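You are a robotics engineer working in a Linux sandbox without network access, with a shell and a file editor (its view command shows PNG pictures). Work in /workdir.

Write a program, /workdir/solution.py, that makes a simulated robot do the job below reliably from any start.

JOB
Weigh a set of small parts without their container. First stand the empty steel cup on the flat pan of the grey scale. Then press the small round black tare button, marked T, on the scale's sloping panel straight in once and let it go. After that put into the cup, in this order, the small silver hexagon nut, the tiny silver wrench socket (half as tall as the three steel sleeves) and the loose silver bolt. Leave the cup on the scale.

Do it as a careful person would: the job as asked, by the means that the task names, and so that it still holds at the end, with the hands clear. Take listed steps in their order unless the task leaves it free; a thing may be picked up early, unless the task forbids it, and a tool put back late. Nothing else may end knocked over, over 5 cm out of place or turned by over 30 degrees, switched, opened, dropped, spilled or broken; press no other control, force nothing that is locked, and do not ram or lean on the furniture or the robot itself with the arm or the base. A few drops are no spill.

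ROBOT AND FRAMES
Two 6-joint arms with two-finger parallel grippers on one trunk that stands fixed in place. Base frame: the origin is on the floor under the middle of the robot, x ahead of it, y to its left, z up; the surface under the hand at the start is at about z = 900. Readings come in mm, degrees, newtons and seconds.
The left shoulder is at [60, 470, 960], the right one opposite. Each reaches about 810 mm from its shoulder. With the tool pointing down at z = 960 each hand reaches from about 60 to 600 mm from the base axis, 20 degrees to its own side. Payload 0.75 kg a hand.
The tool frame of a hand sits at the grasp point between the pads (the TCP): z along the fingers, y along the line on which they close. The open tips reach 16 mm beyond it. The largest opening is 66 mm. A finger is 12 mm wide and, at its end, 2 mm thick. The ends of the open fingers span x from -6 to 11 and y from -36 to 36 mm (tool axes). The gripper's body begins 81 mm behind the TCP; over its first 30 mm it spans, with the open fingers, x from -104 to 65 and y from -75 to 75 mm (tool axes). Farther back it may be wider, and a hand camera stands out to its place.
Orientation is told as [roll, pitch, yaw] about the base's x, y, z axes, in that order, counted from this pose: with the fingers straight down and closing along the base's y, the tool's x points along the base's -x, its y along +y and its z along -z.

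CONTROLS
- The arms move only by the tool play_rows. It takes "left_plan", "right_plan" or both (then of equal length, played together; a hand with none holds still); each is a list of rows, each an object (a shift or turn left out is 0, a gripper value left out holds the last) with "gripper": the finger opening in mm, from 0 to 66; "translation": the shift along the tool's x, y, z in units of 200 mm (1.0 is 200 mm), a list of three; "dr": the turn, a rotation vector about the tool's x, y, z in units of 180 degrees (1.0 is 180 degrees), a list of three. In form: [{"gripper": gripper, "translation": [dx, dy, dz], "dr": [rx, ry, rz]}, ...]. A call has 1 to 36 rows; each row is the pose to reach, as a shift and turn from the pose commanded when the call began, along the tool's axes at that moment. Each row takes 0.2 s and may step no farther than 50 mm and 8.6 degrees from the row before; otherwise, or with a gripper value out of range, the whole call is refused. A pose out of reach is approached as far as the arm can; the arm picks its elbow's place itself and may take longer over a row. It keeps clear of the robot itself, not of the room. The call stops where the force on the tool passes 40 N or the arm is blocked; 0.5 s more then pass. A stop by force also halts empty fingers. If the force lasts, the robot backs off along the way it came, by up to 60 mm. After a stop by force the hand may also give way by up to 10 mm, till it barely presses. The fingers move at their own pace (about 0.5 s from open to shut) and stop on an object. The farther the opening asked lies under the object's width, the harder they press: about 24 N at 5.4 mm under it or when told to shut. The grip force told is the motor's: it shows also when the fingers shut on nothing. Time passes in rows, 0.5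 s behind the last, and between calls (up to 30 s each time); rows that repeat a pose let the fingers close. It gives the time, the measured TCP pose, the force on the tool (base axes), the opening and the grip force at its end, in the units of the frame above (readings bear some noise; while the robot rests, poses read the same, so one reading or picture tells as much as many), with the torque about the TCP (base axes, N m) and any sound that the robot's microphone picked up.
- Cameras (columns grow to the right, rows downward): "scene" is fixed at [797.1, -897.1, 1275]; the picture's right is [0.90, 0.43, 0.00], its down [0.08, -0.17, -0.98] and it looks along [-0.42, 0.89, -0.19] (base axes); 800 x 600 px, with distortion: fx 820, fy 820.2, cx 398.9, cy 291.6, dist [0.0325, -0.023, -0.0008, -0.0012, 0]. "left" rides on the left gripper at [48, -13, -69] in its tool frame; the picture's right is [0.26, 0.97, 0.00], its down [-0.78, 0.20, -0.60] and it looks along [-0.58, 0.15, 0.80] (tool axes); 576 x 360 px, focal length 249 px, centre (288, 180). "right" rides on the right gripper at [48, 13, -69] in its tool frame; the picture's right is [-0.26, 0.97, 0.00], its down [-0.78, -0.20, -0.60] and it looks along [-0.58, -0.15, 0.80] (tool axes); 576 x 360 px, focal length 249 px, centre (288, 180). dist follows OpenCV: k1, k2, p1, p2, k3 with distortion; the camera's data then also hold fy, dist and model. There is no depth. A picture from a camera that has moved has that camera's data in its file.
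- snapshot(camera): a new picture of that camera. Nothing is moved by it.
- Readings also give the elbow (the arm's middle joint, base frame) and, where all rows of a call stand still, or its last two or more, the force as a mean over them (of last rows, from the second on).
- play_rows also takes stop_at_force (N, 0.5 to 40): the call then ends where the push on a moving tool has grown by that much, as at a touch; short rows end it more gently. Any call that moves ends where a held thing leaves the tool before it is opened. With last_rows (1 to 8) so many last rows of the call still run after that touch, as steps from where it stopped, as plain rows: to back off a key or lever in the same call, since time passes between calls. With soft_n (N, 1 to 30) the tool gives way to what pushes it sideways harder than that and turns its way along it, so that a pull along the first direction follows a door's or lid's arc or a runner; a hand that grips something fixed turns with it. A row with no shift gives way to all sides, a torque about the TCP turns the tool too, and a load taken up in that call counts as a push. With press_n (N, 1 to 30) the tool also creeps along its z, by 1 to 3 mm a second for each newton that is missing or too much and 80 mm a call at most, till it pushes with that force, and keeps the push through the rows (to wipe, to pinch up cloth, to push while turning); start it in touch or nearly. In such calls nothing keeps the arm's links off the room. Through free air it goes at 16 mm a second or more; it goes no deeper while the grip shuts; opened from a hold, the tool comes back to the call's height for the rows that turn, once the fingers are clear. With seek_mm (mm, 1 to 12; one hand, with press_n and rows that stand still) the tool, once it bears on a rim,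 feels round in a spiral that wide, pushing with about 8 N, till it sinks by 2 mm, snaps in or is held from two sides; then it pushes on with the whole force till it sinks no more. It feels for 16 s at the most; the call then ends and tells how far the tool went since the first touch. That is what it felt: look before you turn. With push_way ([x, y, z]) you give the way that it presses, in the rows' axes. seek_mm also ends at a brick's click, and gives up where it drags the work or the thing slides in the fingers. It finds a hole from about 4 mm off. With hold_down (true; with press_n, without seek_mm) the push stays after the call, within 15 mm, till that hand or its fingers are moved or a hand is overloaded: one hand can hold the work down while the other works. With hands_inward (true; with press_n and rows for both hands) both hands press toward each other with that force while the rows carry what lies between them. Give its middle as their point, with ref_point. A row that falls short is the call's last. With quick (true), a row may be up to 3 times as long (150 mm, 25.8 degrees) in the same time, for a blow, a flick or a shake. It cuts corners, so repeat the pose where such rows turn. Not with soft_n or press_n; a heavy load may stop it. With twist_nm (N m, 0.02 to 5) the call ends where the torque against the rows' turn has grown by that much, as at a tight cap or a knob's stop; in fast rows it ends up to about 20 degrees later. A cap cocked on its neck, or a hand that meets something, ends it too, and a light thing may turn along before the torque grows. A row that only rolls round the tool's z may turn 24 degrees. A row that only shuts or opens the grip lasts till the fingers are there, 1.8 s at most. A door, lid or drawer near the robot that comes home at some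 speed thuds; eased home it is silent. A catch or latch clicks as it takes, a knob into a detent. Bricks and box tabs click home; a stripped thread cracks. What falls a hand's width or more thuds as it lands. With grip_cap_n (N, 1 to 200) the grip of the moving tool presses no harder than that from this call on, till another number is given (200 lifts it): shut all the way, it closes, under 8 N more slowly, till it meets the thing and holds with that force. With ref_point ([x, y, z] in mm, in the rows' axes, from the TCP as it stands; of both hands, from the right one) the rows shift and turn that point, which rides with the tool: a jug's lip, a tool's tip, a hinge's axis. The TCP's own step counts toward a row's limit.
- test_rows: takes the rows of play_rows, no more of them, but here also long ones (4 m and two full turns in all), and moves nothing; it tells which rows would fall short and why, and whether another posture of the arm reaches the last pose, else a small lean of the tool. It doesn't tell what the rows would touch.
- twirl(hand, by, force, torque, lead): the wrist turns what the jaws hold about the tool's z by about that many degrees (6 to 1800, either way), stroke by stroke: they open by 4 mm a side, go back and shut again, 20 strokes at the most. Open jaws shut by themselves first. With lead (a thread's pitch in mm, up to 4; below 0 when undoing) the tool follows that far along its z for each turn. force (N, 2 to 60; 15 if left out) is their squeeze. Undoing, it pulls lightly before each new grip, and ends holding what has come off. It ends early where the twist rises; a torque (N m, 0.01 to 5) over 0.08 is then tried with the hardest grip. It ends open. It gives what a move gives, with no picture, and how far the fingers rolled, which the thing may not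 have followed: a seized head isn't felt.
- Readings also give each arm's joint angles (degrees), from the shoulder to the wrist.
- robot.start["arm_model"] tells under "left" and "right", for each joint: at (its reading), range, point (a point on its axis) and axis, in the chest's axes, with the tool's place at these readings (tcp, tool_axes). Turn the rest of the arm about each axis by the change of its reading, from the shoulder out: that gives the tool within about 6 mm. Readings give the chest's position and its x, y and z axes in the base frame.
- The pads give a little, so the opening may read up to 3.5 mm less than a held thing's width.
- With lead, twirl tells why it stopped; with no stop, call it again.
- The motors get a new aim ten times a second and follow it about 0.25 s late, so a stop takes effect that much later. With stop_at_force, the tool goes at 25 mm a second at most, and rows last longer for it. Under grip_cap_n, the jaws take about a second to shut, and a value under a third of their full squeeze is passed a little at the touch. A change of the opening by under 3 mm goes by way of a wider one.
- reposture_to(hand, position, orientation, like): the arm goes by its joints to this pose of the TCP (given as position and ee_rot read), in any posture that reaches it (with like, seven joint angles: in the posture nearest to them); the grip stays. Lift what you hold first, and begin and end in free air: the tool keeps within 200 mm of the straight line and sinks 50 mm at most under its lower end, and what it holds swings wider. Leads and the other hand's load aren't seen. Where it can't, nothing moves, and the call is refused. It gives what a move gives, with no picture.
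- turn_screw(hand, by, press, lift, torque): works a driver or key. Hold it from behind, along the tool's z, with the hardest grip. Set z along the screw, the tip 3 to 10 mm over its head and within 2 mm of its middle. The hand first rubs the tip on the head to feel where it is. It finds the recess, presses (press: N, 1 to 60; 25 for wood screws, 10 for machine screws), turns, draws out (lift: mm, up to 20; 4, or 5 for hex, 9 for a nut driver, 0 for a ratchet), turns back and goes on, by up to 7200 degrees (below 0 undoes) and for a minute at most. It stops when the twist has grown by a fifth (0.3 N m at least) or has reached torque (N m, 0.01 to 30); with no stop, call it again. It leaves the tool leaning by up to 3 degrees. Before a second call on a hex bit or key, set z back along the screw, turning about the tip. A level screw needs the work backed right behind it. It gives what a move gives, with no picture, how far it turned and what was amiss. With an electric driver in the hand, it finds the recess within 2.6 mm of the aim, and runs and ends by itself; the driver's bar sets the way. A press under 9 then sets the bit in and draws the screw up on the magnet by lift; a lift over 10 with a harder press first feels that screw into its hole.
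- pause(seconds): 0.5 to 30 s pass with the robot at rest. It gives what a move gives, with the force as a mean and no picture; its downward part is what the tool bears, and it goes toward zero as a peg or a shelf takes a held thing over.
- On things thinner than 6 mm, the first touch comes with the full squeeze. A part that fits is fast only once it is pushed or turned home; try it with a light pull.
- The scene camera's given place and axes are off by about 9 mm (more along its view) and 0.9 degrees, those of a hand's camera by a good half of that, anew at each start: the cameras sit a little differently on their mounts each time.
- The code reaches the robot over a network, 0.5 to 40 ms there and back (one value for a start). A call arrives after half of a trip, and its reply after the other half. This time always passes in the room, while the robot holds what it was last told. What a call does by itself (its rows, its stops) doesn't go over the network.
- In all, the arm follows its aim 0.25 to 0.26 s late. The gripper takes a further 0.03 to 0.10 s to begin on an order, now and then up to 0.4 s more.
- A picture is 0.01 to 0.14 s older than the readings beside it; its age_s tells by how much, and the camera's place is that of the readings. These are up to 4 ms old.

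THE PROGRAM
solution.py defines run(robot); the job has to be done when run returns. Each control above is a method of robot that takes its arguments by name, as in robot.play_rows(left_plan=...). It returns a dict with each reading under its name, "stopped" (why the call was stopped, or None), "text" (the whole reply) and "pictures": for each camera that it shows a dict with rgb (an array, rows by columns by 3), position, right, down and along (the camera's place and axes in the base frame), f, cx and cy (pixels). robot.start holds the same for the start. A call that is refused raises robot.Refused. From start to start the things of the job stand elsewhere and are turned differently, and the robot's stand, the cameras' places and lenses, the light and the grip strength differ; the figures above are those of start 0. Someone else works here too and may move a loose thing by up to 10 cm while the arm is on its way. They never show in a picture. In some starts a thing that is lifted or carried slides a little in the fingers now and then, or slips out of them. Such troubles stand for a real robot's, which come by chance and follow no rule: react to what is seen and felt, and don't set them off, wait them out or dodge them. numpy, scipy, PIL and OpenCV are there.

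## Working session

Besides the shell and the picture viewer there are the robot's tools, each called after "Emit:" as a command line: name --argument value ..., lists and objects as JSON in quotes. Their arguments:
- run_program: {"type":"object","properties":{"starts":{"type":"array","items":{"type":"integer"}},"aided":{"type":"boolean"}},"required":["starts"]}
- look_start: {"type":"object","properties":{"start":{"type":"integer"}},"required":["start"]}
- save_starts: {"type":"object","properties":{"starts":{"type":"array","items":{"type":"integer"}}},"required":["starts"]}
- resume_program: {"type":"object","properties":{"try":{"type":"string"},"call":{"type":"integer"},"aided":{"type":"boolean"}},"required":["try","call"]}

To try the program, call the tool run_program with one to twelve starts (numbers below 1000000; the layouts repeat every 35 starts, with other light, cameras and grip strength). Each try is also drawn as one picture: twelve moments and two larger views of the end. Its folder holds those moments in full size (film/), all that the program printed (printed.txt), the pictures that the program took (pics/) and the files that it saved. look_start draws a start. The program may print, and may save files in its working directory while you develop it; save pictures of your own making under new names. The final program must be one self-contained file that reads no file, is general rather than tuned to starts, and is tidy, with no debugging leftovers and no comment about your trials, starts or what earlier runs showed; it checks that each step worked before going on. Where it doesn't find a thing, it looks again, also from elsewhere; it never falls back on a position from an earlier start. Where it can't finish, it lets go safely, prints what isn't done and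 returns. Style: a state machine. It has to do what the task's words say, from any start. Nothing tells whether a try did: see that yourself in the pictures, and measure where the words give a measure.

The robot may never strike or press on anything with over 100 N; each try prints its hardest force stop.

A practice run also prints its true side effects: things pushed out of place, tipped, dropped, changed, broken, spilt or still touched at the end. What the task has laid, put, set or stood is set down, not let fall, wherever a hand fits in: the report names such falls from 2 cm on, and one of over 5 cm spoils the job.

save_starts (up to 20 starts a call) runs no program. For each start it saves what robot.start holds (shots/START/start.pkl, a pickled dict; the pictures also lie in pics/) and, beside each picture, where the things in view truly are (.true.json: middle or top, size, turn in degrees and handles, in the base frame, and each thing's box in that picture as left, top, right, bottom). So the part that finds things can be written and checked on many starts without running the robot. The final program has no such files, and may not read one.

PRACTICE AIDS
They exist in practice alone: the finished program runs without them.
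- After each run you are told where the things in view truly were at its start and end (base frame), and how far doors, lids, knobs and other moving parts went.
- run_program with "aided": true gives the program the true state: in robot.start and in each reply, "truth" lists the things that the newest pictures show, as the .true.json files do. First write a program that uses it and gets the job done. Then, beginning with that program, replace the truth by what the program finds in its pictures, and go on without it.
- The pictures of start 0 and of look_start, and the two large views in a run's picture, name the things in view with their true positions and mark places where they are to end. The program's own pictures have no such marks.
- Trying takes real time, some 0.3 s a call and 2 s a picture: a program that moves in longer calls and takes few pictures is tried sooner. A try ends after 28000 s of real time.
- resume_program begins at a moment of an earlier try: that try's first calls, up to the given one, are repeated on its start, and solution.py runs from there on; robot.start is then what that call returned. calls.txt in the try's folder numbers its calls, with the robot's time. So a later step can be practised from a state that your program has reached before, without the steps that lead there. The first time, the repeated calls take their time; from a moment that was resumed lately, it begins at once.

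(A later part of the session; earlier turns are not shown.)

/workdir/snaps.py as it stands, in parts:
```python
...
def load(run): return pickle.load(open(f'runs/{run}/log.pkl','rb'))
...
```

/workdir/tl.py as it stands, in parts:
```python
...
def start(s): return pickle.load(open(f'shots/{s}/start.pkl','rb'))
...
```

```bash
cd /workdir && cat src/g_job.py
```

```text
# --------------------------------------------------------------------------
# The job, as a state machine.
# --------------------------------------------------------------------------

STEPS = {"cup": "stand the cup on the pan", "button": "press the tare button", "nut": "put the nut into the cup",
         "socket": "put the socket into the cup", "bolt": "put the bolt into the cup"}
CRUISE_Z = 1100.0
VIEWPOINTS = {"right": [(530, -170), (460, -40), (340, 0), (330, -170)],
              "left": [(340, 380), (310, 220), (310, 40), (440, 20), (520, 130), (450, 250)]}
OUTER_VIEWPOINTS = {"right": [(560, -80), (450, -280)], "left": [(590, 190), (630, 280)]}
SLANTED_VIEWPOINTS = [(430, 130), (290, 60), (290, 260)]
SHARED_PLACES = grid(range(300, 481, 20), range(-60, 81, 20), [BENCH_Z])  # where both arms reach
RELAY_COST, HOPELESS_COST = 35.0, 250.0
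MOST_SETBACKS = 16  # in one step


class State(Enum):
    SURVEY = auto()
    CHOOSE = auto()
    SEARCH = auto()
    APPROACH = auto()
    GRASP = auto()
    RELAY = auto()
    STAND_CUP = auto()
    TARE = auto()
    FILL = auto()
    CHECK = auto()
    RECOVER = auto()
    WITHDRAW = auto()
    DONE = auto()


class Job:
    """Each state is the method of its name, and gives the next state or raises a Setback."""

    def __init__(self, robot):
        self.robot = robot
        self.left, self.right = Arm(robot, "left"), Arm(robot, "right")
        self.world = World([self.left, self.right])
        self.arm = self.left
        self.todo, self.setbacks, self.rounds = list(STEPS), 0, 0
        self.plan = self.load = None
        self.zero = self.shown = None  # the display with the pan empty, and after the last step
        self.unchecked = False  # a step is made, but the display not yet read

    def run(self):
        state = State.SURVEY
        while state is not State.DONE:
            trace("=====", state, self.todo)  # DEV
            try:
                state = getattr(self, state.name.lower())()
            except (Setback, self.robot.Refused) as trouble:
                print(f"{state.name.lower()}: {trouble}")
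                trace("Setback", trouble)  # DEV
                self.setbacks += 1
                state = State.RECOVER if self.setbacks < MOST_SETBACKS + 4 else State.DONE
        if self.todo:
            print("Not done: " + "; ".join(STEPS[name] for name in self.todo))

    # ---- shared moves ----

    def park(self):
        arm = self.arm
        arm.travel(np.r_[arm.shoulder[:2] + [250, 0], CRUISE_Z + 50, 15, 0, 60 * np.sign(arm.shoulder[1])], CRUISE_Z)

    def use(self, arm):
        """Only one arm is over the work at a time."""
        if arm is not self.arm:
            self.park()
            self.arm = arm
        return arm

    def look_from(self, arm, pose):
        self.use(arm).travel(pose, CRUISE_Z)
        if not self.load and arm.gap < OPEN - 2:
            arm.grip(OPEN)
        return Look(arm)

    def look_down(self, arm, place, z=CRUISE_Z):
        return self.look_from(arm, np.r_[place, z, 30, 0, 160 * np.sign(arm.shoulder[1])])

    def read_display(self):
        axes = turn(2, self.world.scale[3]) @ turn(1, -60) @ FINGERS_DOWN
        place = self.world.from_scale(DISPLAY_X - 250, SCALE_COLUMN[0, 1], DISPLAY_Z - 80)
        return self.world.display(self.look_from(self.left, self.left.pose_of(place, axes)))

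    def new_shift(self):
        """A shift for the viewpoints, so that each round of looks is made from elsewhere."""
        self.rounds += 1
        return polygon(35 * (self.rounds > 1), 7)[3 * self.rounds % 7, :2]

    def sweep(self, around, level):
        """Looks at a place, then at its surroundings, then at the rest of its level."""
        world, shift = self.world, self.new_shift()
        arms = sorted(world.arms, key=lambda arm: length(around - arm.shoulder[:2]) - 120 * (arm is self.arm))
        first = self.left if level == PAN_Z else arms[0]
        middle = around - 40 * unit(around - first.shoulder[:2])
        stands = [(first, place) for place in (middle - shift, *(middle + polygon(80, 5)[1:, :2]))]
        if level == BENCH_Z:
            stands += [(arm, place) for arm in arms for place in VIEWPOINTS[arm.side] + OUTER_VIEWPOINTS[arm.side]]
        for arm, place in stands:
            place = np.maximum(place + shift, [290, -np.inf])
            if outside(world.in_scale(np.r_[place, 0]), SCALE_COLUMN) > 90:
                yield self.look_down(arm, place, max(level + 150, CRUISE_Z - 10))

    def find(self, name, around, level):
        """Look for a thing till the looks are sure of it or are used up; each setback widens the search."""
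        fits = []
        for look in self.sweep(around, level):
            fits += self.world.strays(name, look, level, around, 220 + 30 * self.setbacks)
            if self.world.identify(fits, 1.3 * SURE):
                return True
        return self.world.identify(fits)

    def miss(self, name, trouble):
        """The fingers have failed at a mark: the thing is to be sought anew."""
        self.world.misses.append(self.world.marks[name])
        self.world.lose(name)
        raise Setback(f"the fingers {trouble} the {name}")

    def check_hold(self):
        if self.arm.gap < max(self.load.grip.width - 5, 0.5):
            raise Setback(f"the {self.load.name} is not in the fingers")

    def carry(self, pose):
        """Bring the load to a pose; to the pan it comes from the side, away from the button."""
        world, arm, stations = self.world, self.arm, [pose]
        here, there = world.in_scale(np.array([arm.goal[:3], pose[:3]]))
        if outside(there, SCALE_PAN) < 0 < outside(here, SCALE_PAN):
            side = SCALE_BODY[0, 1] + np.sign(here[1] - there[1]) * (SCALE_BODY[1, 1] + 50)
            stations.insert(0, np.r_[world.from_scale(SCALE_PAN[0, 0] - 40, side, arm.goal[2]), pose[3:]])
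        arm.move(*plan_carry(world, arm, self.load, stations))
        self.check_hold()

    def set_down(self, spots, costs=0.0):
        """Stand the load at one of the spots, let go, and see that it is there."""
        world, arm, load = self.world, self.arm, self.load
        cost, _, pose = plan_setting(world, arm, load, spots, costs)
        trace("setting", cost, pose)  # DEV
        if cost > HOPELESS_COST:
            raise Setback(f"there is no room to set the {load.name} down")
        self.carry(arm.backed(pose, 0, 24))
        Look(arm)  # DEV
        arm.close_in(arm.backed(pose, 0, 14))
        arm.move(arm.backed(pose, 0, -3), pace=4)
        self.check_hold()
        Look(arm)  # DEV
        arm.grip(load.grip.opening)
        axes, self.load = arm.axes(pose), None
        place, yaw = pose[:3] + axes @ load.mark, bearing(axes @ load.axes[:, 1]) - 90
        world.marks[load.name] = Mark(UPRIGHT[load.name], np.r_[place[:2], spots[0, 2], yaw])
        arm.move(arm.backed(pose, FAR_LOOK), pace=10)
        arm.grip(OPEN)
        self.confirm(load.name, 30)

    def confirm(self, name, radius):
        """See from where the hand is that a thing is still about where it was marked."""
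        if not (self.world.track(name, Look(self.arm), radius) or self.world.marks[name].trusted):
            self.world.lose(name)
            raise Setback(f"the {name} is not where it was")

    # ---- states ----

    def survey(self):
        world = self.world
        if world.scale is None:
            shift = self.new_shift()
            looks = [self.look_down(arm, place + shift) for arm in (self.right, self.left)
                     for place in VIEWPOINTS[arm.side]]
            looks += [self.look_from(self.left, np.r_[place + shift, CRUISE_Z, 5, 0, 20])
                      for place in SLANTED_VIEWPOINTS]
            world.map_out(looks)
        self.zero = self.shown = self.read_display()
        return State.CHOOSE

    def choose(self):
        if not self.todo or self.setbacks >= MOST_SETBACKS:
            return State.RELAY if self.load else State.WITHDRAW
        name, world = self.todo[0], self.world
        if self.zero is None:
            return State.SURVEY
        if "cup" not in world.marks:
            return State.SEARCH
        if self.unchecked:
            return State.CHECK
        if name == "button":
            return State.TARE
        if self.load:
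            return State.RELAY if self.arm is self.right else State.STAND_CUP if name == "cup" else State.FILL
        if name == "cup" and world.cup_stands_on_pan():
            return State.CHECK
        return State.APPROACH if name in world.marks else State.SEARCH

    def search(self):
        """Find a thing that was moved or has fallen. The display tells whether it is on the scale.

        A part that was lost over the cup, is weighed, but does not lie on the pan, is in the cup.
        """
        world = self.world
        name = self.todo[0] if "cup" in world.marks else "cup"
        around = world.last_seen.get(name, SHARED_PLACES.mean(axis=0)[:2])
        near_pan = outside(world.in_scale(np.r_[around, 0]), SCALE_PAN) < 60
        on_pan = name not in self.todo or near_pan and likeness(self.read_display(), self.shown) < SAME_TEXT
        if self.find(name, around, PAN_Z if on_pan else BENCH_Z):
            world.marks[name].trusted = length(world.marks[name].spot[:2] - around) < 4
            return State.CHOOSE
        if on_pan and name != "cup" and length(around - world.marks["cup"].spot[:2]) < 2 * CUP.radius:
            return State.CHECK
        raise Setback(f"the {name} is not to be seen")

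    def approach(self):
        """Bring the open fingers up to the thing, looking twice on the way."""
        name, world = self.todo[0], self.world
        plans = [plan_grasp(world, arm, world.marks[name]) for arm in world.arms]
        trace("plans", *[x for plan in plans for x in (plan.cost, plan.pose)])  # DEV
        plan = min(plans, key=lambda plan: plan.cost + RELAY_COST * (plan.arm is self.right))
        arm, grip, back = plan.arm, GRIPS[world.marks[name].shape], FAR_LOOK
        for _ in range(6):
            if plan.cost > HOPELESS_COST:
                break
            if back == FAR_LOOK:
                self.use(arm).travel(arm.backed(plan.pose, FAR_LOOK), CRUISE_Z)
                arm.grip(OPEN)
            else:
                arm.grip(grip.opening)
                arm.close_in(arm.backed(plan.pose, 60), arm.backed(plan.pose, NEAR_LOOK))
            self.confirm(name, 20)
            earlier, plan = plan, plan_grasp(world, arm, world.marks[name], plan.pose)
            if plan.cost > HOPELESS_COST or length(plan.pose - earlier.pose) > 12:
                back = FAR_LOOK
            elif back == FAR_LOOK:
                back = NEAR_LOOK
            else:
                self.plan = plan
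                return State.GRASP
        self.miss(name, "find no way to")

    def grasp(self):
        name, arm, pose = self.todo[0], self.arm, self.plan.pose
        mark = self.world.marks[name]
        self.world.nudge(name)
        arm.close_in(arm.backed(pose, 26), arm.backed(pose, 9))
        if arm.arrive(pose) > 7:
            self.miss(name, "are held up over")
        arm.grip(0)
        if abs(arm.gap - GRIPS[mark.shape].width) > 5 or arm.gap < 0.5:
            self.miss(name, "do not close on")
        self.load = Load(mark, arm)
        Look(arm)  # DEV
        arm.move(arm.backed(pose, 4, 6), arm.backed(pose, 28, 6), pace=8)
        Look(arm)  # DEV
        self.check_hold()
        return State.CHOOSE

    def relay(self):
        """Lay the load on a free piece of the bench, where both arms reach it."""
        shape, world = UPRIGHT[self.load.name], self.world
        room = np.minimum(world.spacing(SHARED_PLACES, shape.name), world.in_scale(SHARED_PLACES)[:, 0] - BENCH_EDGE_X)
        costs = 0.25 * np.maximum(shape.radius + 35 - room, 0)**2 + 0.1 * length(SHARED_PLACES - self.left.shoulder)
        turns = range(0, 360, 180 if shape is BOLT else 15)
        spots = [np.r_[place + shape.height * UP, self.left.outward(place) + yaw]
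                 for place in SHARED_PLACES for yaw in turns]
        self.set_down(np.array(spots), np.repeat(costs, len(turns)))
        return State.CHOOSE

    def stand_cup(self):
        place = self.world.from_scale(*(SCALE_PAN[0] - [40, 0]), PAN_Z + CUP.height)
        self.set_down(grid(*place[:, None], range(0, 360, 5)))
        return State.CHOOSE

    def tare(self):
        """Push the shut fingers along the button's axis till it clicks, and draw them back."""
        arm, world = self.left, self.world
        axes = BUTTON.axes(world.scale[3]) @ FINGERS_DOWN

        def before_button(distance):
            return arm.pose_of(world.marks["button"].spot[:3] - axes @ (FINGERTIP + distance * UP), axes)

        seen = world.track("button", self.look_from(arm, before_button(70)), 25)
        arm.close_in(before_button(28))
        if not (world.track("button", Look(arm), 15) or seen):
            raise Setback("the button is not where it was")
        arm.grip(0)
        arm.close_in(before_button(18), before_button(9))
        self.unchecked = True
        for stroke in (6, 9, 12):
            arm.move(before_button(-stroke), pace=3)
            if "click" in arm.heard:
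                break
        arm.move(before_button(12), before_button(50), pace=8)
        return State.CHECK

    def fill(self):
        """Lower the part into the cup and let go of it just over the floor."""
        arm, world, load = self.left, self.world, self.load
        pose = plan_release(world, arm, load)
        over = arm.backed(np.r_[world.marks["cup"].spot[:3], 20, 0, pose[5]], 80)
        self.carry(over)
        expected = world.marks["cup"].spot[:2].copy()
        self.confirm("cup", 30)
        pose[:2] += world.marks["cup"].spot[:2] - expected
        arm.move(arm.backed(pose, 0, 62))
        arm.close_in(arm.backed(pose, 0, 52), arm.backed(pose, 0, 44), arm.backed(pose, 0, 24))
        if arm.arrive(pose) > 12:
            raise Setback(f"the {load.name} does not go into the cup")
        self.check_hold()
        Look(arm)  # DEV
        arm.grip(arm.gap + 7)
        self.load = None
        world.lose(load.name, pose)
        arm.move(arm.backed(pose, 8, 12), pace=5)
        arm.grip(load.grip.width + 14)
        arm.move(arm.backed(pose, 15, 45), over, pace=10)
        arm.grip(OPEN)
        world.nudge("cup")
        self.confirm("cup", 25)
        return State.CHECK

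    def check(self):
        """Each step shows on the display: the tare brings back its zero, all else changes it."""
        self.unchecked = True
        name, text = self.todo[0], self.read_display()
        self.unchecked = False
        if likeness(text, self.shown) > (likeness(text, self.zero) if name == "button" else SAME_TEXT):
            if name == "cup":
                self.world.lose(name)
            raise Setback(f"the display does not bear out the step: {STEPS[name]}")
        self.todo.pop(0)
        self.shown, self.setbacks = text, 0
        return State.CHOOSE

    def recover(self):
        """Take stock of the grip and draw the hand back."""
        arm = self.arm
        arm.move(arm.goal)
        if self.load and arm.gap < 0.5:
            self.world.lose(self.load.name, arm.pose)
            self.load = None
        elif not self.load and 0.5 < arm.gap < 25:
            arm.grip(arm.gap + 10)
        arm.move(arm.backed(arm.goal, 20, 15), pace=8)
        return State.CHOOSE

    def withdraw(self):
        self.park()
        return State.DONE


def run(robot):
    Job(robot).run()
```

```bash
cd /workdir && cat dev/hooks.py && cat dev/e5.py && ls runs | tail -30 && sed -n 160,200p runs/014_start29/calls.txt
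```

```text
import pickle as _pk, traceback as _tb, time as _time
from PIL import Image as _Im, ImageDraw as _Dr
np.set_printoptions(precision=1, suppress=True, linewidth=220)
_out = open('trace.txt', 'w', buffering=1); _LOOKS = []; _MOVES = []; _CROPS = []; _TR = {}; _STATE = ['']; _N = [0]
def trace(*a):
    if a[0] == '=====': _STATE[0] = a[1].name + ' ' + ' '.join(a[2][:1]); a = a + ('call', _N[0], 'cpu %.0f' % _time.process_time())
    print(*[('%.2f' % x if isinstance(x, float) else x) for x in a], file=_out)
def trace_call(arm, r):
    _N[0] += 1
    if r['stopped'] or r.get('heard'): trace('  EVENT call', _N[0], 't', r['time'], 'at', arm.pose, 'gap', arm.gap, (r['stopped'] or '')[:70], r.get('heard', ''))
def trace_move(arm, poses, r):
    _MOVES.append(dict(n=_N[0], side=arm.side, aim=arm.aim, wanted=arm.wanted, slack=arm.slack, joints=arm.joints, trim=arm.trim, reply={k: v for k, v in r.items() if k != 'truth'}, rows=len(poses), err=arm.pose - poses[-1], goal=poses[-1], tag=_STATE[0]))
    trace(' ', _N[0], arm.side[0], len(poses), poses[-1], 'err', arm.pose - poses[-1], 'F', np.array(r[arm.side + '_ft_force']).round(), 'gap', arm.gap, 't', r['time'])
def trace_display(look, g):
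    J = _Im.new('RGB', (130, 130)); J.paste(_Im.fromarray(np.uint8(g)).resize((130, 66)), (0, 30)); _Dr.Draw(J).text((2, 1), '%d %s' % (look.index, _STATE[0]), fill=(255, 255, 0)); _CROPS.append(J)
def trace_look(look, r):
    _N[0] += 1; look.index = len(_LOOKS); look.tag = _STATE[0]; look.gap = look.arm.gap; look.truth = r.get('truth', []); _LOOKS.append(look); ch = []
    for t in look.truth:
        n = {'steel cup': 'cup', 'parts scale tare button': 'button'}.get(t['name'], t['name'])
        if n in ('cup', 'nut', 'socket', 'bolt', 'button'):
            v = (t['centre'], t.get('yaw'), t.get('tilt'), t.get('now'))
            if _TR.get(n) != v: ch.append('%s %s y%s t%s %s' % (n, *v[:3], v[3] or ''))
            _TR[n] = v
            p, A = forward(look.joints + look.arm.offsets, look.arm.shoulder)
            if look.gap < 22 and length(t['centre'] - p) < 60 and n == _STATE[0].split()[-1]: ch.append('INHAND %s' % ((t['centre'] - p) @ A))
    trace('  look', look.index, 'TRUE' if ch else '', *ch)
def _crop(look, shape, spot, text, n=130):
    v = look.view(); u = v.project(spot[:3]); s = n / 2 / (shape.radius * 1.5 * v.pixels_per_mm(spot[:3])); A = np.array([[s, 0, n / 2 - s * u[0]], [0, s, n / 2 - s * u[1]]])
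    J = cv2.warpAffine(v.rgb, A, (n, n), flags=cv2.INTER_CUBIC)
    for u in v.project(shape.placed(spot[None], v.eye)[0][0])[shape.kinds != QUIET]: cv2.circle(J, tuple(int(x) for x in np.clip((A @ np.r_[u, 1]) * 16, -1e5, 1e5)), 12, (255, 0, 0), -1, cv2.LINE_AA, 4)
    J = _Im.fromarray(J); _Dr.Draw(J).text((2, 1), '%d %s' % (look.index, text), fill=(255, 255, 0)); _CROPS.append(J)
def trace_groups(groups):
    if not groups: return trace('groups none')
    shape = groups[0][1][0].shape
    trace('groups', shape.name, *['%.2f%s %s %s |' % (e, ' TIPPED' * (g[0].shape in TIPPED.values()), g[0].spot.round(), ','.join('%d:%.2f' % (f.look.index, f.match) for f in g[:3])) for e, g in groups[:4 if shape is SLEEVE else 2]], 'true', _TR.get(shape.name, [''])[0])
    _crop(groups[0][1][0].look, shape, groups[0][1][0].spot, 'ev %.2f' % groups[0][0])
def trace_fit(mark, look, found):
    trace('fit', mark.shape.name, 'was', mark.spot, *['%s %.2f' % (s - mark.spot, m) for s, m in found[:2]], 'true', _TR.get(mark.shape.name, [''])[0])
    _crop(look, mark.shape, found[0][0] if found else mark.spot, '%.2f' % found[0][1] if found else 'none')
_run = run
def run(robot):
    try: _run(robot)
    except Exception: print(_tb.format_exc()[-600:]); trace(_tb.format_exc())
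    finally:
        trace('end cpu', _time.process_time())
        _pk.dump([dict(side=l.arm.side, picture=dict(l.picture, rgb=cv2.imencode('.png', l.picture['rgb'])[1]), joints=l.joints, gap=l.gap, truth=l.truth, tag=l.tag, offsets=l.arm.offsets, mount=l.arm.mount, shoulder=l.arm.shoulder) for l in _LOOKS], open('looks.pkl', 'wb'))
        _pk.dump(_MOVES, open('moves.pkl', 'wb'))
        M = _Im.new('RGB', (130 * 12, 130 * max(1, (len(_CROPS) + 11) // 12)))
        for k, J in enumerate(_CROPS): M.paste(J, (130 * (k % 12), 130 * (k // 12)))
        M.save('fits.png')

# practice harness: drops things on purpose
_carry = Job.carry; _DROPS = {}
def _drop_carry(self, pose):
    arm, world, name = self.arm, self.world, self.load.name
    if not _DROPS:
        self.rng = np.random.default_rng(int(abs(self.robot.start['left_position'][0]) * 10) + _SEED)
        _DROPS.update({n: list(v) for n, v in _PLAN.items()})
    if arm is self.right or not _DROPS[name] or world.marks[name].level == PAN_Z: return _carry(self, pose)
    where = _DROPS[name].pop(0); move = arm.move
    def cut(*st, pace=25.0):
        del arm.move
        S = np.array(st); o = outside(world.in_scale(S[:, :3]), SCALE_PAN)
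        ok = np.flatnonzero({'bench': (o > 15) & (S[:, 2] > 975), 'pan': o < -25, 'any': o < 1e9}[where])
        k = self.rng.choice(ok) if len(ok) else 0
        move(*st[:k + 1]); trace('DROP', name, where, arm.pose); Look(arm)
        arm.grip(arm.gap + (14 if name == 'cup' else 4)); arm.grip(0); arm.start_afresh()
        raise Setback('drop ' + name + ' ' + where)
    arm.move = cut
    _carry(self, pose)
Job.carry = _drop_carry
_SEED = 0
_PLAN = dict(cup=['bench', 'pan'], nut=[], socket=['bench'], bolt=[])
008_start4
008_start8
009_start22
009_start25
009_start8
010_start1
010_start11
010_start13
010_start14
010_start15
010_start3
010_start6
010_start9
011_start14
012_start13
012_start16
012_start17
012_start18
012_start19
012_start20
012_start21
012_start23
013_start14
013_start19
013_start26
013_start28
014_start19
014_start27
014_start28
014_start29
160 303.1 s play_rows
161 303.1 s snapshot
162 306.5 s play_rows
163 306.5 s snapshot
164 310.2 s play_rows
165 310.2 s snapshot
166 319.7 s play_rows
167 320.9 s play_rows
168 321.6 s play_rows
169 321.6 s snapshot
170 322.7 s play_rows
171 324.2 s play_rows
172 325.9 s play_rows
173 325.9 s snapshot
174 327.6 s play_rows
175 329.4 s play_rows
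176 331.1 s play_rows
177 332.2 s play_rows
178 333.1 s play_rows
179 334.8 s play_rows
180 335.8 s play_rows
181 336.9 s play_rows
182 337.8 s play_rows
183 337.8 s snapshot
184 340.0 s play_rows
185 340.0 s snapshot
186 342.2 s play_rows
187 342.3 s snapshot
188 344.6 s play_rows
189 344.6 s snapshot
190 346.6 s play_rows
191 346.6 s snapshot
192 350.1 s play_rows
193 350.1 s snapshot
194 352.9 s play_rows
195 352.9 s snapshot
196 355.1 s play_rows
197 355.1 s snapshot
198 357.4 s play_rows
199 357.4 s snapshot
200 361.6 s play_rows
```

```bash
cd /workdir && python3 - <<'E'
import pickle, numpy as np
np.set_printoptions(precision=1, suppress=True, linewidth=220)
M=pickle.load(open('runs/014_start29/moves.pkl','rb'))
for m in M:
    if 162<=m['n']<=196:
        r=m['reply']; s=m['side']
        print(m['n'],s,m['rows'],'goal',m['goal'],'err',m['err'])
        print('   aim',m['aim'],'joints',m['joints'],'read',r[s+'_joint angles'], r['stopped'])
        if m['n'] in (166,167,168,171,172): print(r['text'][:900])
E
grep -n "plans" -A14 runs/014_start29/trace.txt | sed -n 1,10p >/dev/null; awk '/ 16[0-9] | 17[0-9] /' runs/014_start29/trace.txt | head -30 | cut -c1-220
```

```text
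162 left 6 goal [ 322.7  389.5 1090.    30.     0.   160. ] err [-3.5  4.4  6.5  0.9 -0.7 -0.3]
   aim [ -17.5 -115.   110.1    1.7   64.1 -156.1] joints [ -15.9 -115.6  109.6    0.3   64.9 -154.5] read [15.9, -36.9, 0.0, 120.8, -0.3, 64.8, 154.4] None
164 left 6 goal [ 322.7  295.4 1090.    30.     0.   160. ] err [-2.2  6.4  7.5  1.1 -0.1 -0.4]
   aim [ -34.  -106.4  104.7    1.7   61.5 -156.1] joints [ -33.1 -107.9  104.6    1.4   61.9 -155.5] read [33.1, -29.2, 0.0, 115.9, -1.3, 61.9, 155.4] None
167 left 43 goal [478.3 250.5 990.9 -20.8   3.3  -8.6] err [-57.   32.4 115.5   2.9  -0.2   5.9]
   aim [-29.2 -35.6  29.1   4.6 118.4  12.9] joints [-29.  -53.8  36.2   4.9 125.2   7.3] read [29.1, 25.1, 0.0, 47.2, -4.9, 125.4, -7.4] None
time: 320.9
left_position: [421.6, 284.9, 1107.9]
left_ee_rot: [2.5, 18.0, -33.8]
left_ft_force: [-23.9, 12.6, -16.4]
left_ft_torque: [-0.24, -0.42, 0.05]
left_finger_gap: 65.5
left_finger_force: 0.1
left_joint angles: [29.1, 25.1, 0.0, 47.2, -4.9, 125.4, -7.4]
left_elbow: [218.0, 381.9, 1206.1]
left hand out of reach, approached as far as the arm can: row 3 (row 3: joint 5 at its end (1 is at the shoulder); short by 6.0 mm and 6.0 degrees)
right_position: [310.1, -470.0, 1149.2]
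right_ee_rot: [12.8, -7.0, -60.9]
right_ft_force: [0.5, 0.7, 0.7]
right_ft_torque: [0.01, -0.03, 0.0]
right_finger_gap: 65.9
right_finger_force: 0.1
right_joint angles: [-0.3, -27.6, 0.0, 100.3, 0.4, 92.8, 59.9]
right_elbow: [-26.1, -470.1, 1253.0]
left joints allow a turn about the tool's z of: [160.0, -180.0]
chest position: [-0.1, -0.1, 960.2]
chest axes: [[1.0, 0.0, 0.0], [0.0, 1.0, 0.0], [0.0, 0.0, 1.0]]
171 left 4 goal [485.  248.  972.2 -20.7   3.3  -8.7] err [-55.5  34.  120.3   3.3  -0.1   5.8]
   aim [-29.  -33.7  29.2   4.6 116.4  12.9] joints [-28.7 -53.1  37.7   4.9 122.6   7.5] read [28.7, 25.8, 0.0, 48.7, -4.9, 122.8, -7.5] None
time: 324.2
left_position: [429.9, 284.0, 1094.1]
left_ee_rot: [2.6, 17.6, -33.7]
left_ft_force: [6.4, -2.7, 10.3]
left_ft_torque: [0.18, 0.41, 0.05]
left_finger_gap: 37.4
left_finger_force: 0.0
left_joint angles: [28.7, 25.8, 0.0, 48.7, -4.9, 122.8, -7.5]
left_elbow: [222.0, 382.1, 1203.9]
right_position: [310.1, -470.0, 1149.2]
right_ee_rot: [12.8, -7.0, -60.9]
right_ft_force: [-0.3, 0.8, 0.0]
right_ft_torque: [0.03, -0.01, -0.01]
right_finger_gap: 65.9
right_finger_force: 0.0
right_joint angles: [-0.3, -27.6, 0.0, 100.3, 0.4, 92.8, 59.9]
right_elbow: [-26.1, -470.1, 1253.0]
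left joints allow a turn about the tool's z of: [160.0, -180.0]
chest position: [-0.1, -0.1, 960.2]
chest axes: [[1.0, 0.0, 0.0], [0.0, 1.0, 0.0], [0.0, 0.0, 1.0]]
172 left 3 goal [485.2 249.2 949.8 -20.7   3.4  -8.9] err [-47.6  28.  121.2   2.8   0.5   3.8]
   aim [-29.2 -33.7  30.3   4.6 114.   14.7] joints [-29.  -51.4  39.3   5.4 119.9   9.5] read [29.0, 27.4, 0.0, 50.4, -5.4, 120.0, -9.5] None
time: 325.9
left_position: [438.1, 279.3, 1072.7]
left_ee_rot: [2.5, 18.3, -36.1]
left_ft_force: [21.1, -12.0, 11.6]
left_ft_torque: [0.21, 0.37, 0.1]
left_finger_gap: 37.4
left_finger_force: 0.0
left_joint angles: [29.0, 27.4, 0.0, 50.4, -5.4, 120.0, -9.5]
left_elbow: [226.9, 377.0, 1199.2]
right_position: [310.1, -470.0, 1149.2]
right_ee_rot: [12.8, -7.0, -60.9]
right_ft_force: [-0.4, 0.7, 0.4]
right_ft_torque: [0.0, 0.0, -0.01]
right_finger_gap: 65.9
right_finger_force: 0.1
right_joint angles: [-0.3, -27.6, 0.0, 100.3, 0.4, 92.8, 59.9]
right_elbow: [-26.1, -470.1, 1253.0]
left joints allow a turn about the tool's z of: [160.0, -180.0]
chest position: [-0.1, -0.1, 960.2]
chest axes: [[1.0, 0.0, 0.0], [0.0, 1.0, 0.0], [0.0, 0.0, 1.0]]
174 left 2 goal [483.6 251.7 940.5 -20.8   3.2  -8.4] err [-43.4  24.1 121.1   2.2  -0.    2.6]
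   aim [-29.  -31.8  29.5   4.3 113.8  15.3] joints [-28.7 -50.5  39.8   4.7 119.1  10.1] read [28.7, 28.3, 0.0, 50.9, -4.7, 119.2, -10.1] None
175 left 3 goal [478.7 255.3 924.6 -20.8   3.2  -8.5] err [-36.5  18.9 113.    1.1  -0.1   1.9]
   aim [-29.2 -31.2  32.4   4.2 111.   16.1] joints [-28.7 -49.9  43.5   4.6 115.7  10.7] read [28.7, 29.0, 0.0, 54.6, -4.6, 115.9, -10.8] None
176 left 3 goal [476.1 257.2 916.2 -20.8   3.3  -8.5] err [-31.6  16.4 112.4   1.2   0.1   1.1]
   aim [-29.4 -29.9  32.4   4.3 110.   16.7] joints [-28.7 -49.5  44.7   4.7 114.2  11.4] read [28.7, 29.3, 0.0, 55.8, -4.7, 114.3, -11.5] None
177 left 1 goal [476.1 257.2 916.2 -20.8   3.3  -8.5] err [-29.   14.  100.2  -0.1  -0.2   0.9]
   aim [-29.6 -25.3  27.6   4.3 112.2  17.3] joints [-28.7 -47.8  44.4   4.5 114.   11.7] read [28.7, 31.1, 0.0, 55.5, -4.5, 114.2, -11.8] None
178 left 1 goal [476.1 257.2 916.2 -20.8   3.3  -8.5] err [-28.9  13.9 100.3  -0.1  -0.2   0.9]
   aim [-29.6 -25.3  27.6   4.3 112.2  17.3] joints [-28.8 -47.7  44.3   4.5 114.1  11.7] read [28.7, 31.1, 0.0, 55.4, -4.5, 114.2, -11.8] None
179 left 5 goal [481.9 253.  949.9 -20.8   3.2  -8.4] err [-30.   16.  100.5   0.1   0.1   1. ]
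   aim [-29.7 -20.   10.9   4.9 123.6  17.9] joints [-28.8 -45.   33.1   4.9 122.3  12. ] read [28.8, 33.8, 0.0, 44.2, -4.9, 122.5, -12.1] None
181 left 45 goal [ 435.6  278.9 1090.    30.     0.   160. ] err [   7.4   -9.5  -23.6  -51.3    0.6 -157.3]
   aim [ -28.2  -80.2   81.2    1.2   61.4 -151.5] joints [-28.2 -45.8  31.5   2.2 125.4   1.4] read [28.3, 33.0, 0.0, 42.5, -2.2, 125.6, -1.5] None
184 left 4 goal [ 452.5  320.9 1090.    30.     0.   160. ] err [ -10.   -51.2  -23.4  -51.4    0.6 -157. ]
   aim [ -22.4  -80.7   81.8    1.2   61.3 -151.5] joints [-28.2 -45.9  31.6   2.2 125.5   1.2] read [28.2, 32.9, 0.0, 42.6, -2.1, 125.6, -1.2] None
186 left 6 goal [ 363.1  291.8 1090.    30.     0.   160. ] err [  77.3  -21.5  -22.5  -51.6    0.5 -157. ]
   aim [ -31.9  -92.6   95.6    1.2   60.  -151.4] joints [-28.2 -46.4  32.3   2.  125.5   1.1] read [28.2, 32.4, 0.0, 43.4, -2.0, 125.6, -1.1] None
188 left 6 goal [ 363.1  197.8 1090.    30.     0.   160. ] err [  76.3   72.7  -21.7  -51.6    0.3 -157. ]
   aim [ -42.5  -80.9   84.1    1.2   60.9 -151.4] joints [-28.2 -46.7  32.6   1.8 125.5   1.1] read [28.2, 32.2, 0.0, 43.7, -1.9, 125.5, -1.1] None
190 left 6 goal [ 452.5  168.7 1090.    30.     0.   160. ] err [ -13.3  101.7  -21.4  -51.5    0.3 -157. ]
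   aim [ -38.1  -65.7   61.2    1.2   66.6 -151.5] joints [-28.2 -46.8  32.7   1.8 125.4   1.1] read [28.2, 32.1, 0.0, 43.8, -1.8, 125.5, -1.1] None
192 left 6 goal [ 507.8  244.8 1090.    30.     0.   160. ] err [ -76.3  -61.3  -30.5  -45.2   -5.5 -138.1]
   aim [ -27.8  -64.6   59.5    1.3   67.1 -151.5] joints [-35.9 -39.   19.5  -4.5 124.5 -19.3] read [35.9, 40.0, 0.0, 30.2, 4.5, 124.8, 19.3] None
194 left 11 goal [ 332.2  345.9 1090.    30.     0.   160. ] err [  94.1 -164.5  -24.6  -45.    -5.2 -137.5]
   aim [ -26.4 -103.   104.7    1.2   61.  -151.3] joints [-36.6 -39.6  19.4  -4.2 125.  -19.9] read [36.6, 39.4, 0.0, 30.1, 4.2, 125.4, 19.9] None
196 left 9 goal [ 302.2  185.9 1090.    30.     0.   160. ] err [ 123.7   -4.4  -23.3  -45.1   -5.3 -137.3]
   aim [ -49.6  -87.3   91.3    1.2   60.1 -151.4] joints [-36.6 -39.5  18.8  -4.3 125.5 -20.1] read [36.6, 39.6, 0.0, 29.6, 4.3, 125.9, 20.1] None
  160 l 7 [ 412.2  418.6 1090.    30.     0.   160. ] err [-3.5  4.7  8.5  1.  -0.8 -0.2] F [14. -2.  9.] gap 65.50 t 303.10
  162 l 6 [ 322.7  389.5 1090.    30.     0.   160. ] err [-3.5  4.4  6.5  0.9 -0.7 -0.3] F [ 9. -3.  9.] gap 65.50 t 306.50
  164 l 6 [ 322.7  295.4 1090.    30.     0.   160. ] err [-2.2  6.4  7.5  1.1 -0.1 -0.4] F [ 4. -3.  9.] gap 65.50 t 310.20
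===== State.CHOOSE ['socket', 'bolt'] call 165 cpu 148
===== State.APPROACH ['socket', 'bolt'] call 165 cpu 148
  167 l 43 [478.3 250.5 990.9 -20.8   3.3  -8.6] err [-57.   32.4 115.5   2.9  -0.2   5.9] F [-24.  13. -16.] gap 65.50 t 320.90
  171 l 4 [485.  248.  972.2 -20.7   3.3  -8.7] err [-55.5  34.  120.3   3.3  -0.1   5.8] F [ 6. -3. 10.] gap 37.40 t 324.20
  172 l 3 [485.2 249.2 949.8 -20.7   3.4  -8.9] err [-47.6  28.  121.2   2.8   0.5   3.8] F [ 21. -12.  12.] gap 37.40 t 325.90
===== State.GRASP ['socket', 'bolt'] call 173 cpu 148
  174 l 2 [483.6 251.7 940.5 -20.8   3.2  -8.4] err [-43.4  24.1 121.1   2.2  -0.    2.6] F [ 16. -11.  11.] gap 37.40 t 327.60
  175 l 3 [478.7 255.3 924.6 -20.8   3.2  -8.5] err [-36.5  18.9 113.    1.1  -0.1   1.9] F [ 22. -12.   9.] gap 37.40 t 329.40
  176 l 3 [476.1 257.2 916.2 -20.8   3.3  -8.5] err [-31.6  16.4 112.4   1.2   0.1   1.1] F [ 18. -10.   8.] gap 37.40 t 331.10
  177 l 1 [476.1 257.2 916.2 -20.8   3.3  -8.5] err [-29.   14.  100.2  -0.1  -0.2   0.9] F [-24.  13.  -9.] gap 37.40 t 332.20
===== State.RECOVER ['socket', 'bolt'] call 177 cpu 148
  178 l 1 [476.1 257.2 916.2 -20.8   3.3  -8.5] err [-28.9  13.9 100.3  -0.1  -0.2   0.9] F [-21.  13.  -9.] gap 37.40 t 333.10
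  179 l 5 [481.9 253.  949.9 -20.8   3.2  -8.4] err [-30.   16.  100.5   0.1   0.1   1. ] F [-26.  15. -14.] gap 37.40 t 334.80
===== State.CHOOSE ['socket', 'bolt'] call 179 cpu 148
===== State.SEARCH ['socket', 'bolt'] call 179 cpu 148
  look 160 
  look 161 
  look 162 
  look 163 
  look 164 
  look 165 
  look 166 
  look 167 
  look 168 
  look 169 
  look 170 
  look 171 
```

```bash
cd /workdir && python3 - <<'E'
import pickle, numpy as np, glob
np.set_printoptions(precision=1, suppress=True, linewidth=220)
s=pickle.load(open('shots/0/start.pkl','rb'))
for side in ('left','right'):
    print(side, s['arm_model'][side]['range'], s['arm_model'][side]['at'])
M=pickle.load(open('runs/014_start29/moves.pkl','rb'))
for m in M:
    if m['n'] in (167,): print({k:v for k,v in m['reply'].items() if k!='text'})
# all runs: any out of reach; joint extents
A=[];E=[]
for f in sorted(glob.glob('runs/0*/moves.pkl')):
    if int(f[5:8])<9: continue
    M=pickle.load(open(f,'rb'))
    n=[(m['n'],m['side'][0],[l for l in m['reply']['text'].split('\n') if 'out of reach' in l][0][50:]) for m in M if 'out of reach' in m['reply']['text']]
    if n: print(f,len(n),n[:1], [x for x in n if x[1]=='r'][:2])
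    else:
        A+=[m['aim'] for m in M]; E+=[m['aim']-m['joints'] for m in M]
A=np.array(A);print(A.min(0),A.max(0)); E=np.array(E); print(E.min(0),E.max(0))
E
```

```text
left [[-175.0, 175.0], [-104.0, 70.0], [0.0, 0.0], [2.0, 178.0], [-175.0, 175.0], [-105.0, 126.0], [-175.0, 175.0]] [59.42, 9.74, 0.01, 57.45, 0.1, 113.38, 59.4]
right [[-175.0, 175.0], [-104.0, 70.0], [0.0, 0.0], [2.0, 178.0], [-175.0, 175.0], [-105.0, 126.0], [-175.0, 175.0]] [60.03, 19.25, 0.0, 43.41, -0.05, 117.91, 60.01]
{'stopped': None, 'time': 320.9, 'left_position': [421.6, 284.9, 1107.9], 'left_ee_rot': [2.5, 18.0, -33.8], 'left_ft_force': [-23.9, 12.6, -16.4], 'left_ft_torque': [-0.24, -0.42, 0.05], 'left_finger_gap': 65.5, 'left_finger_force': 0.1, 'left_joint angles': [29.1, 25.1, 0.0, 47.2, -4.9, 125.4, -7.4], 'left_elbow': [218.0, 381.9, 1206.1], 'left hand out of reach, approached as far as the arm can': 'row 3 (row 3: joint 5 at its end (1 is at the shoulder); short by 6.0 mm and 6.0 degrees)', 'right_position': [310.1, -470.0, 1149.2], 'right_ee_rot': [12.8, -7.0, -60.9], 'right_ft_force': [0.5, 0.7, 0.7], 'right_ft_torque': [0.01, -0.03, 0.0], 'right_finger_gap': 65.9, 'right_finger_force': 0.1, 'right_joint angles': [-0.3, -27.6, 0.0, 100.3, 0.4, 92.8, 59.9], 'right_elbow': [-26.1, -470.1, 1253.0], "left joints allow a turn about the tool's z of": [160.0, -180.0], 'chest position': [-0.1, -0.1, 960.2], 'chest axes': [[1.0, 0.0, 0.0], [0.0, 1.0, 0.0], [0.0, 0.0, 1.0]], 'pictures': {}}
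runs/014_start29/moves.pkl 84 [(167, 'l', 'rm can: row 3 (row 3: joint 5 at its end (1 is at the shoulder); short by 6.0 mm and 6.0 degrees)')] [(215, 'r', 'arm can: row 6 (row 6: the arm would meet the other arm; short by 16.0 mm and 2.0 degrees)'), (217, 'r', 'arm can: row 1 (row 1: the arm would meet the other arm; short by 14.0 mm and 2.0 degrees)')]
[ -73.1 -117.8   25.5  -26.1   32.3 -165.3] [ 63.3 -26.  123.8  55.9 123.9 168. ]
[-3.8 -3.2 -2.3 -2.6 -1.7 -2.9] [2.2 2.7 2.8 3.2 1.6 2.1]
```

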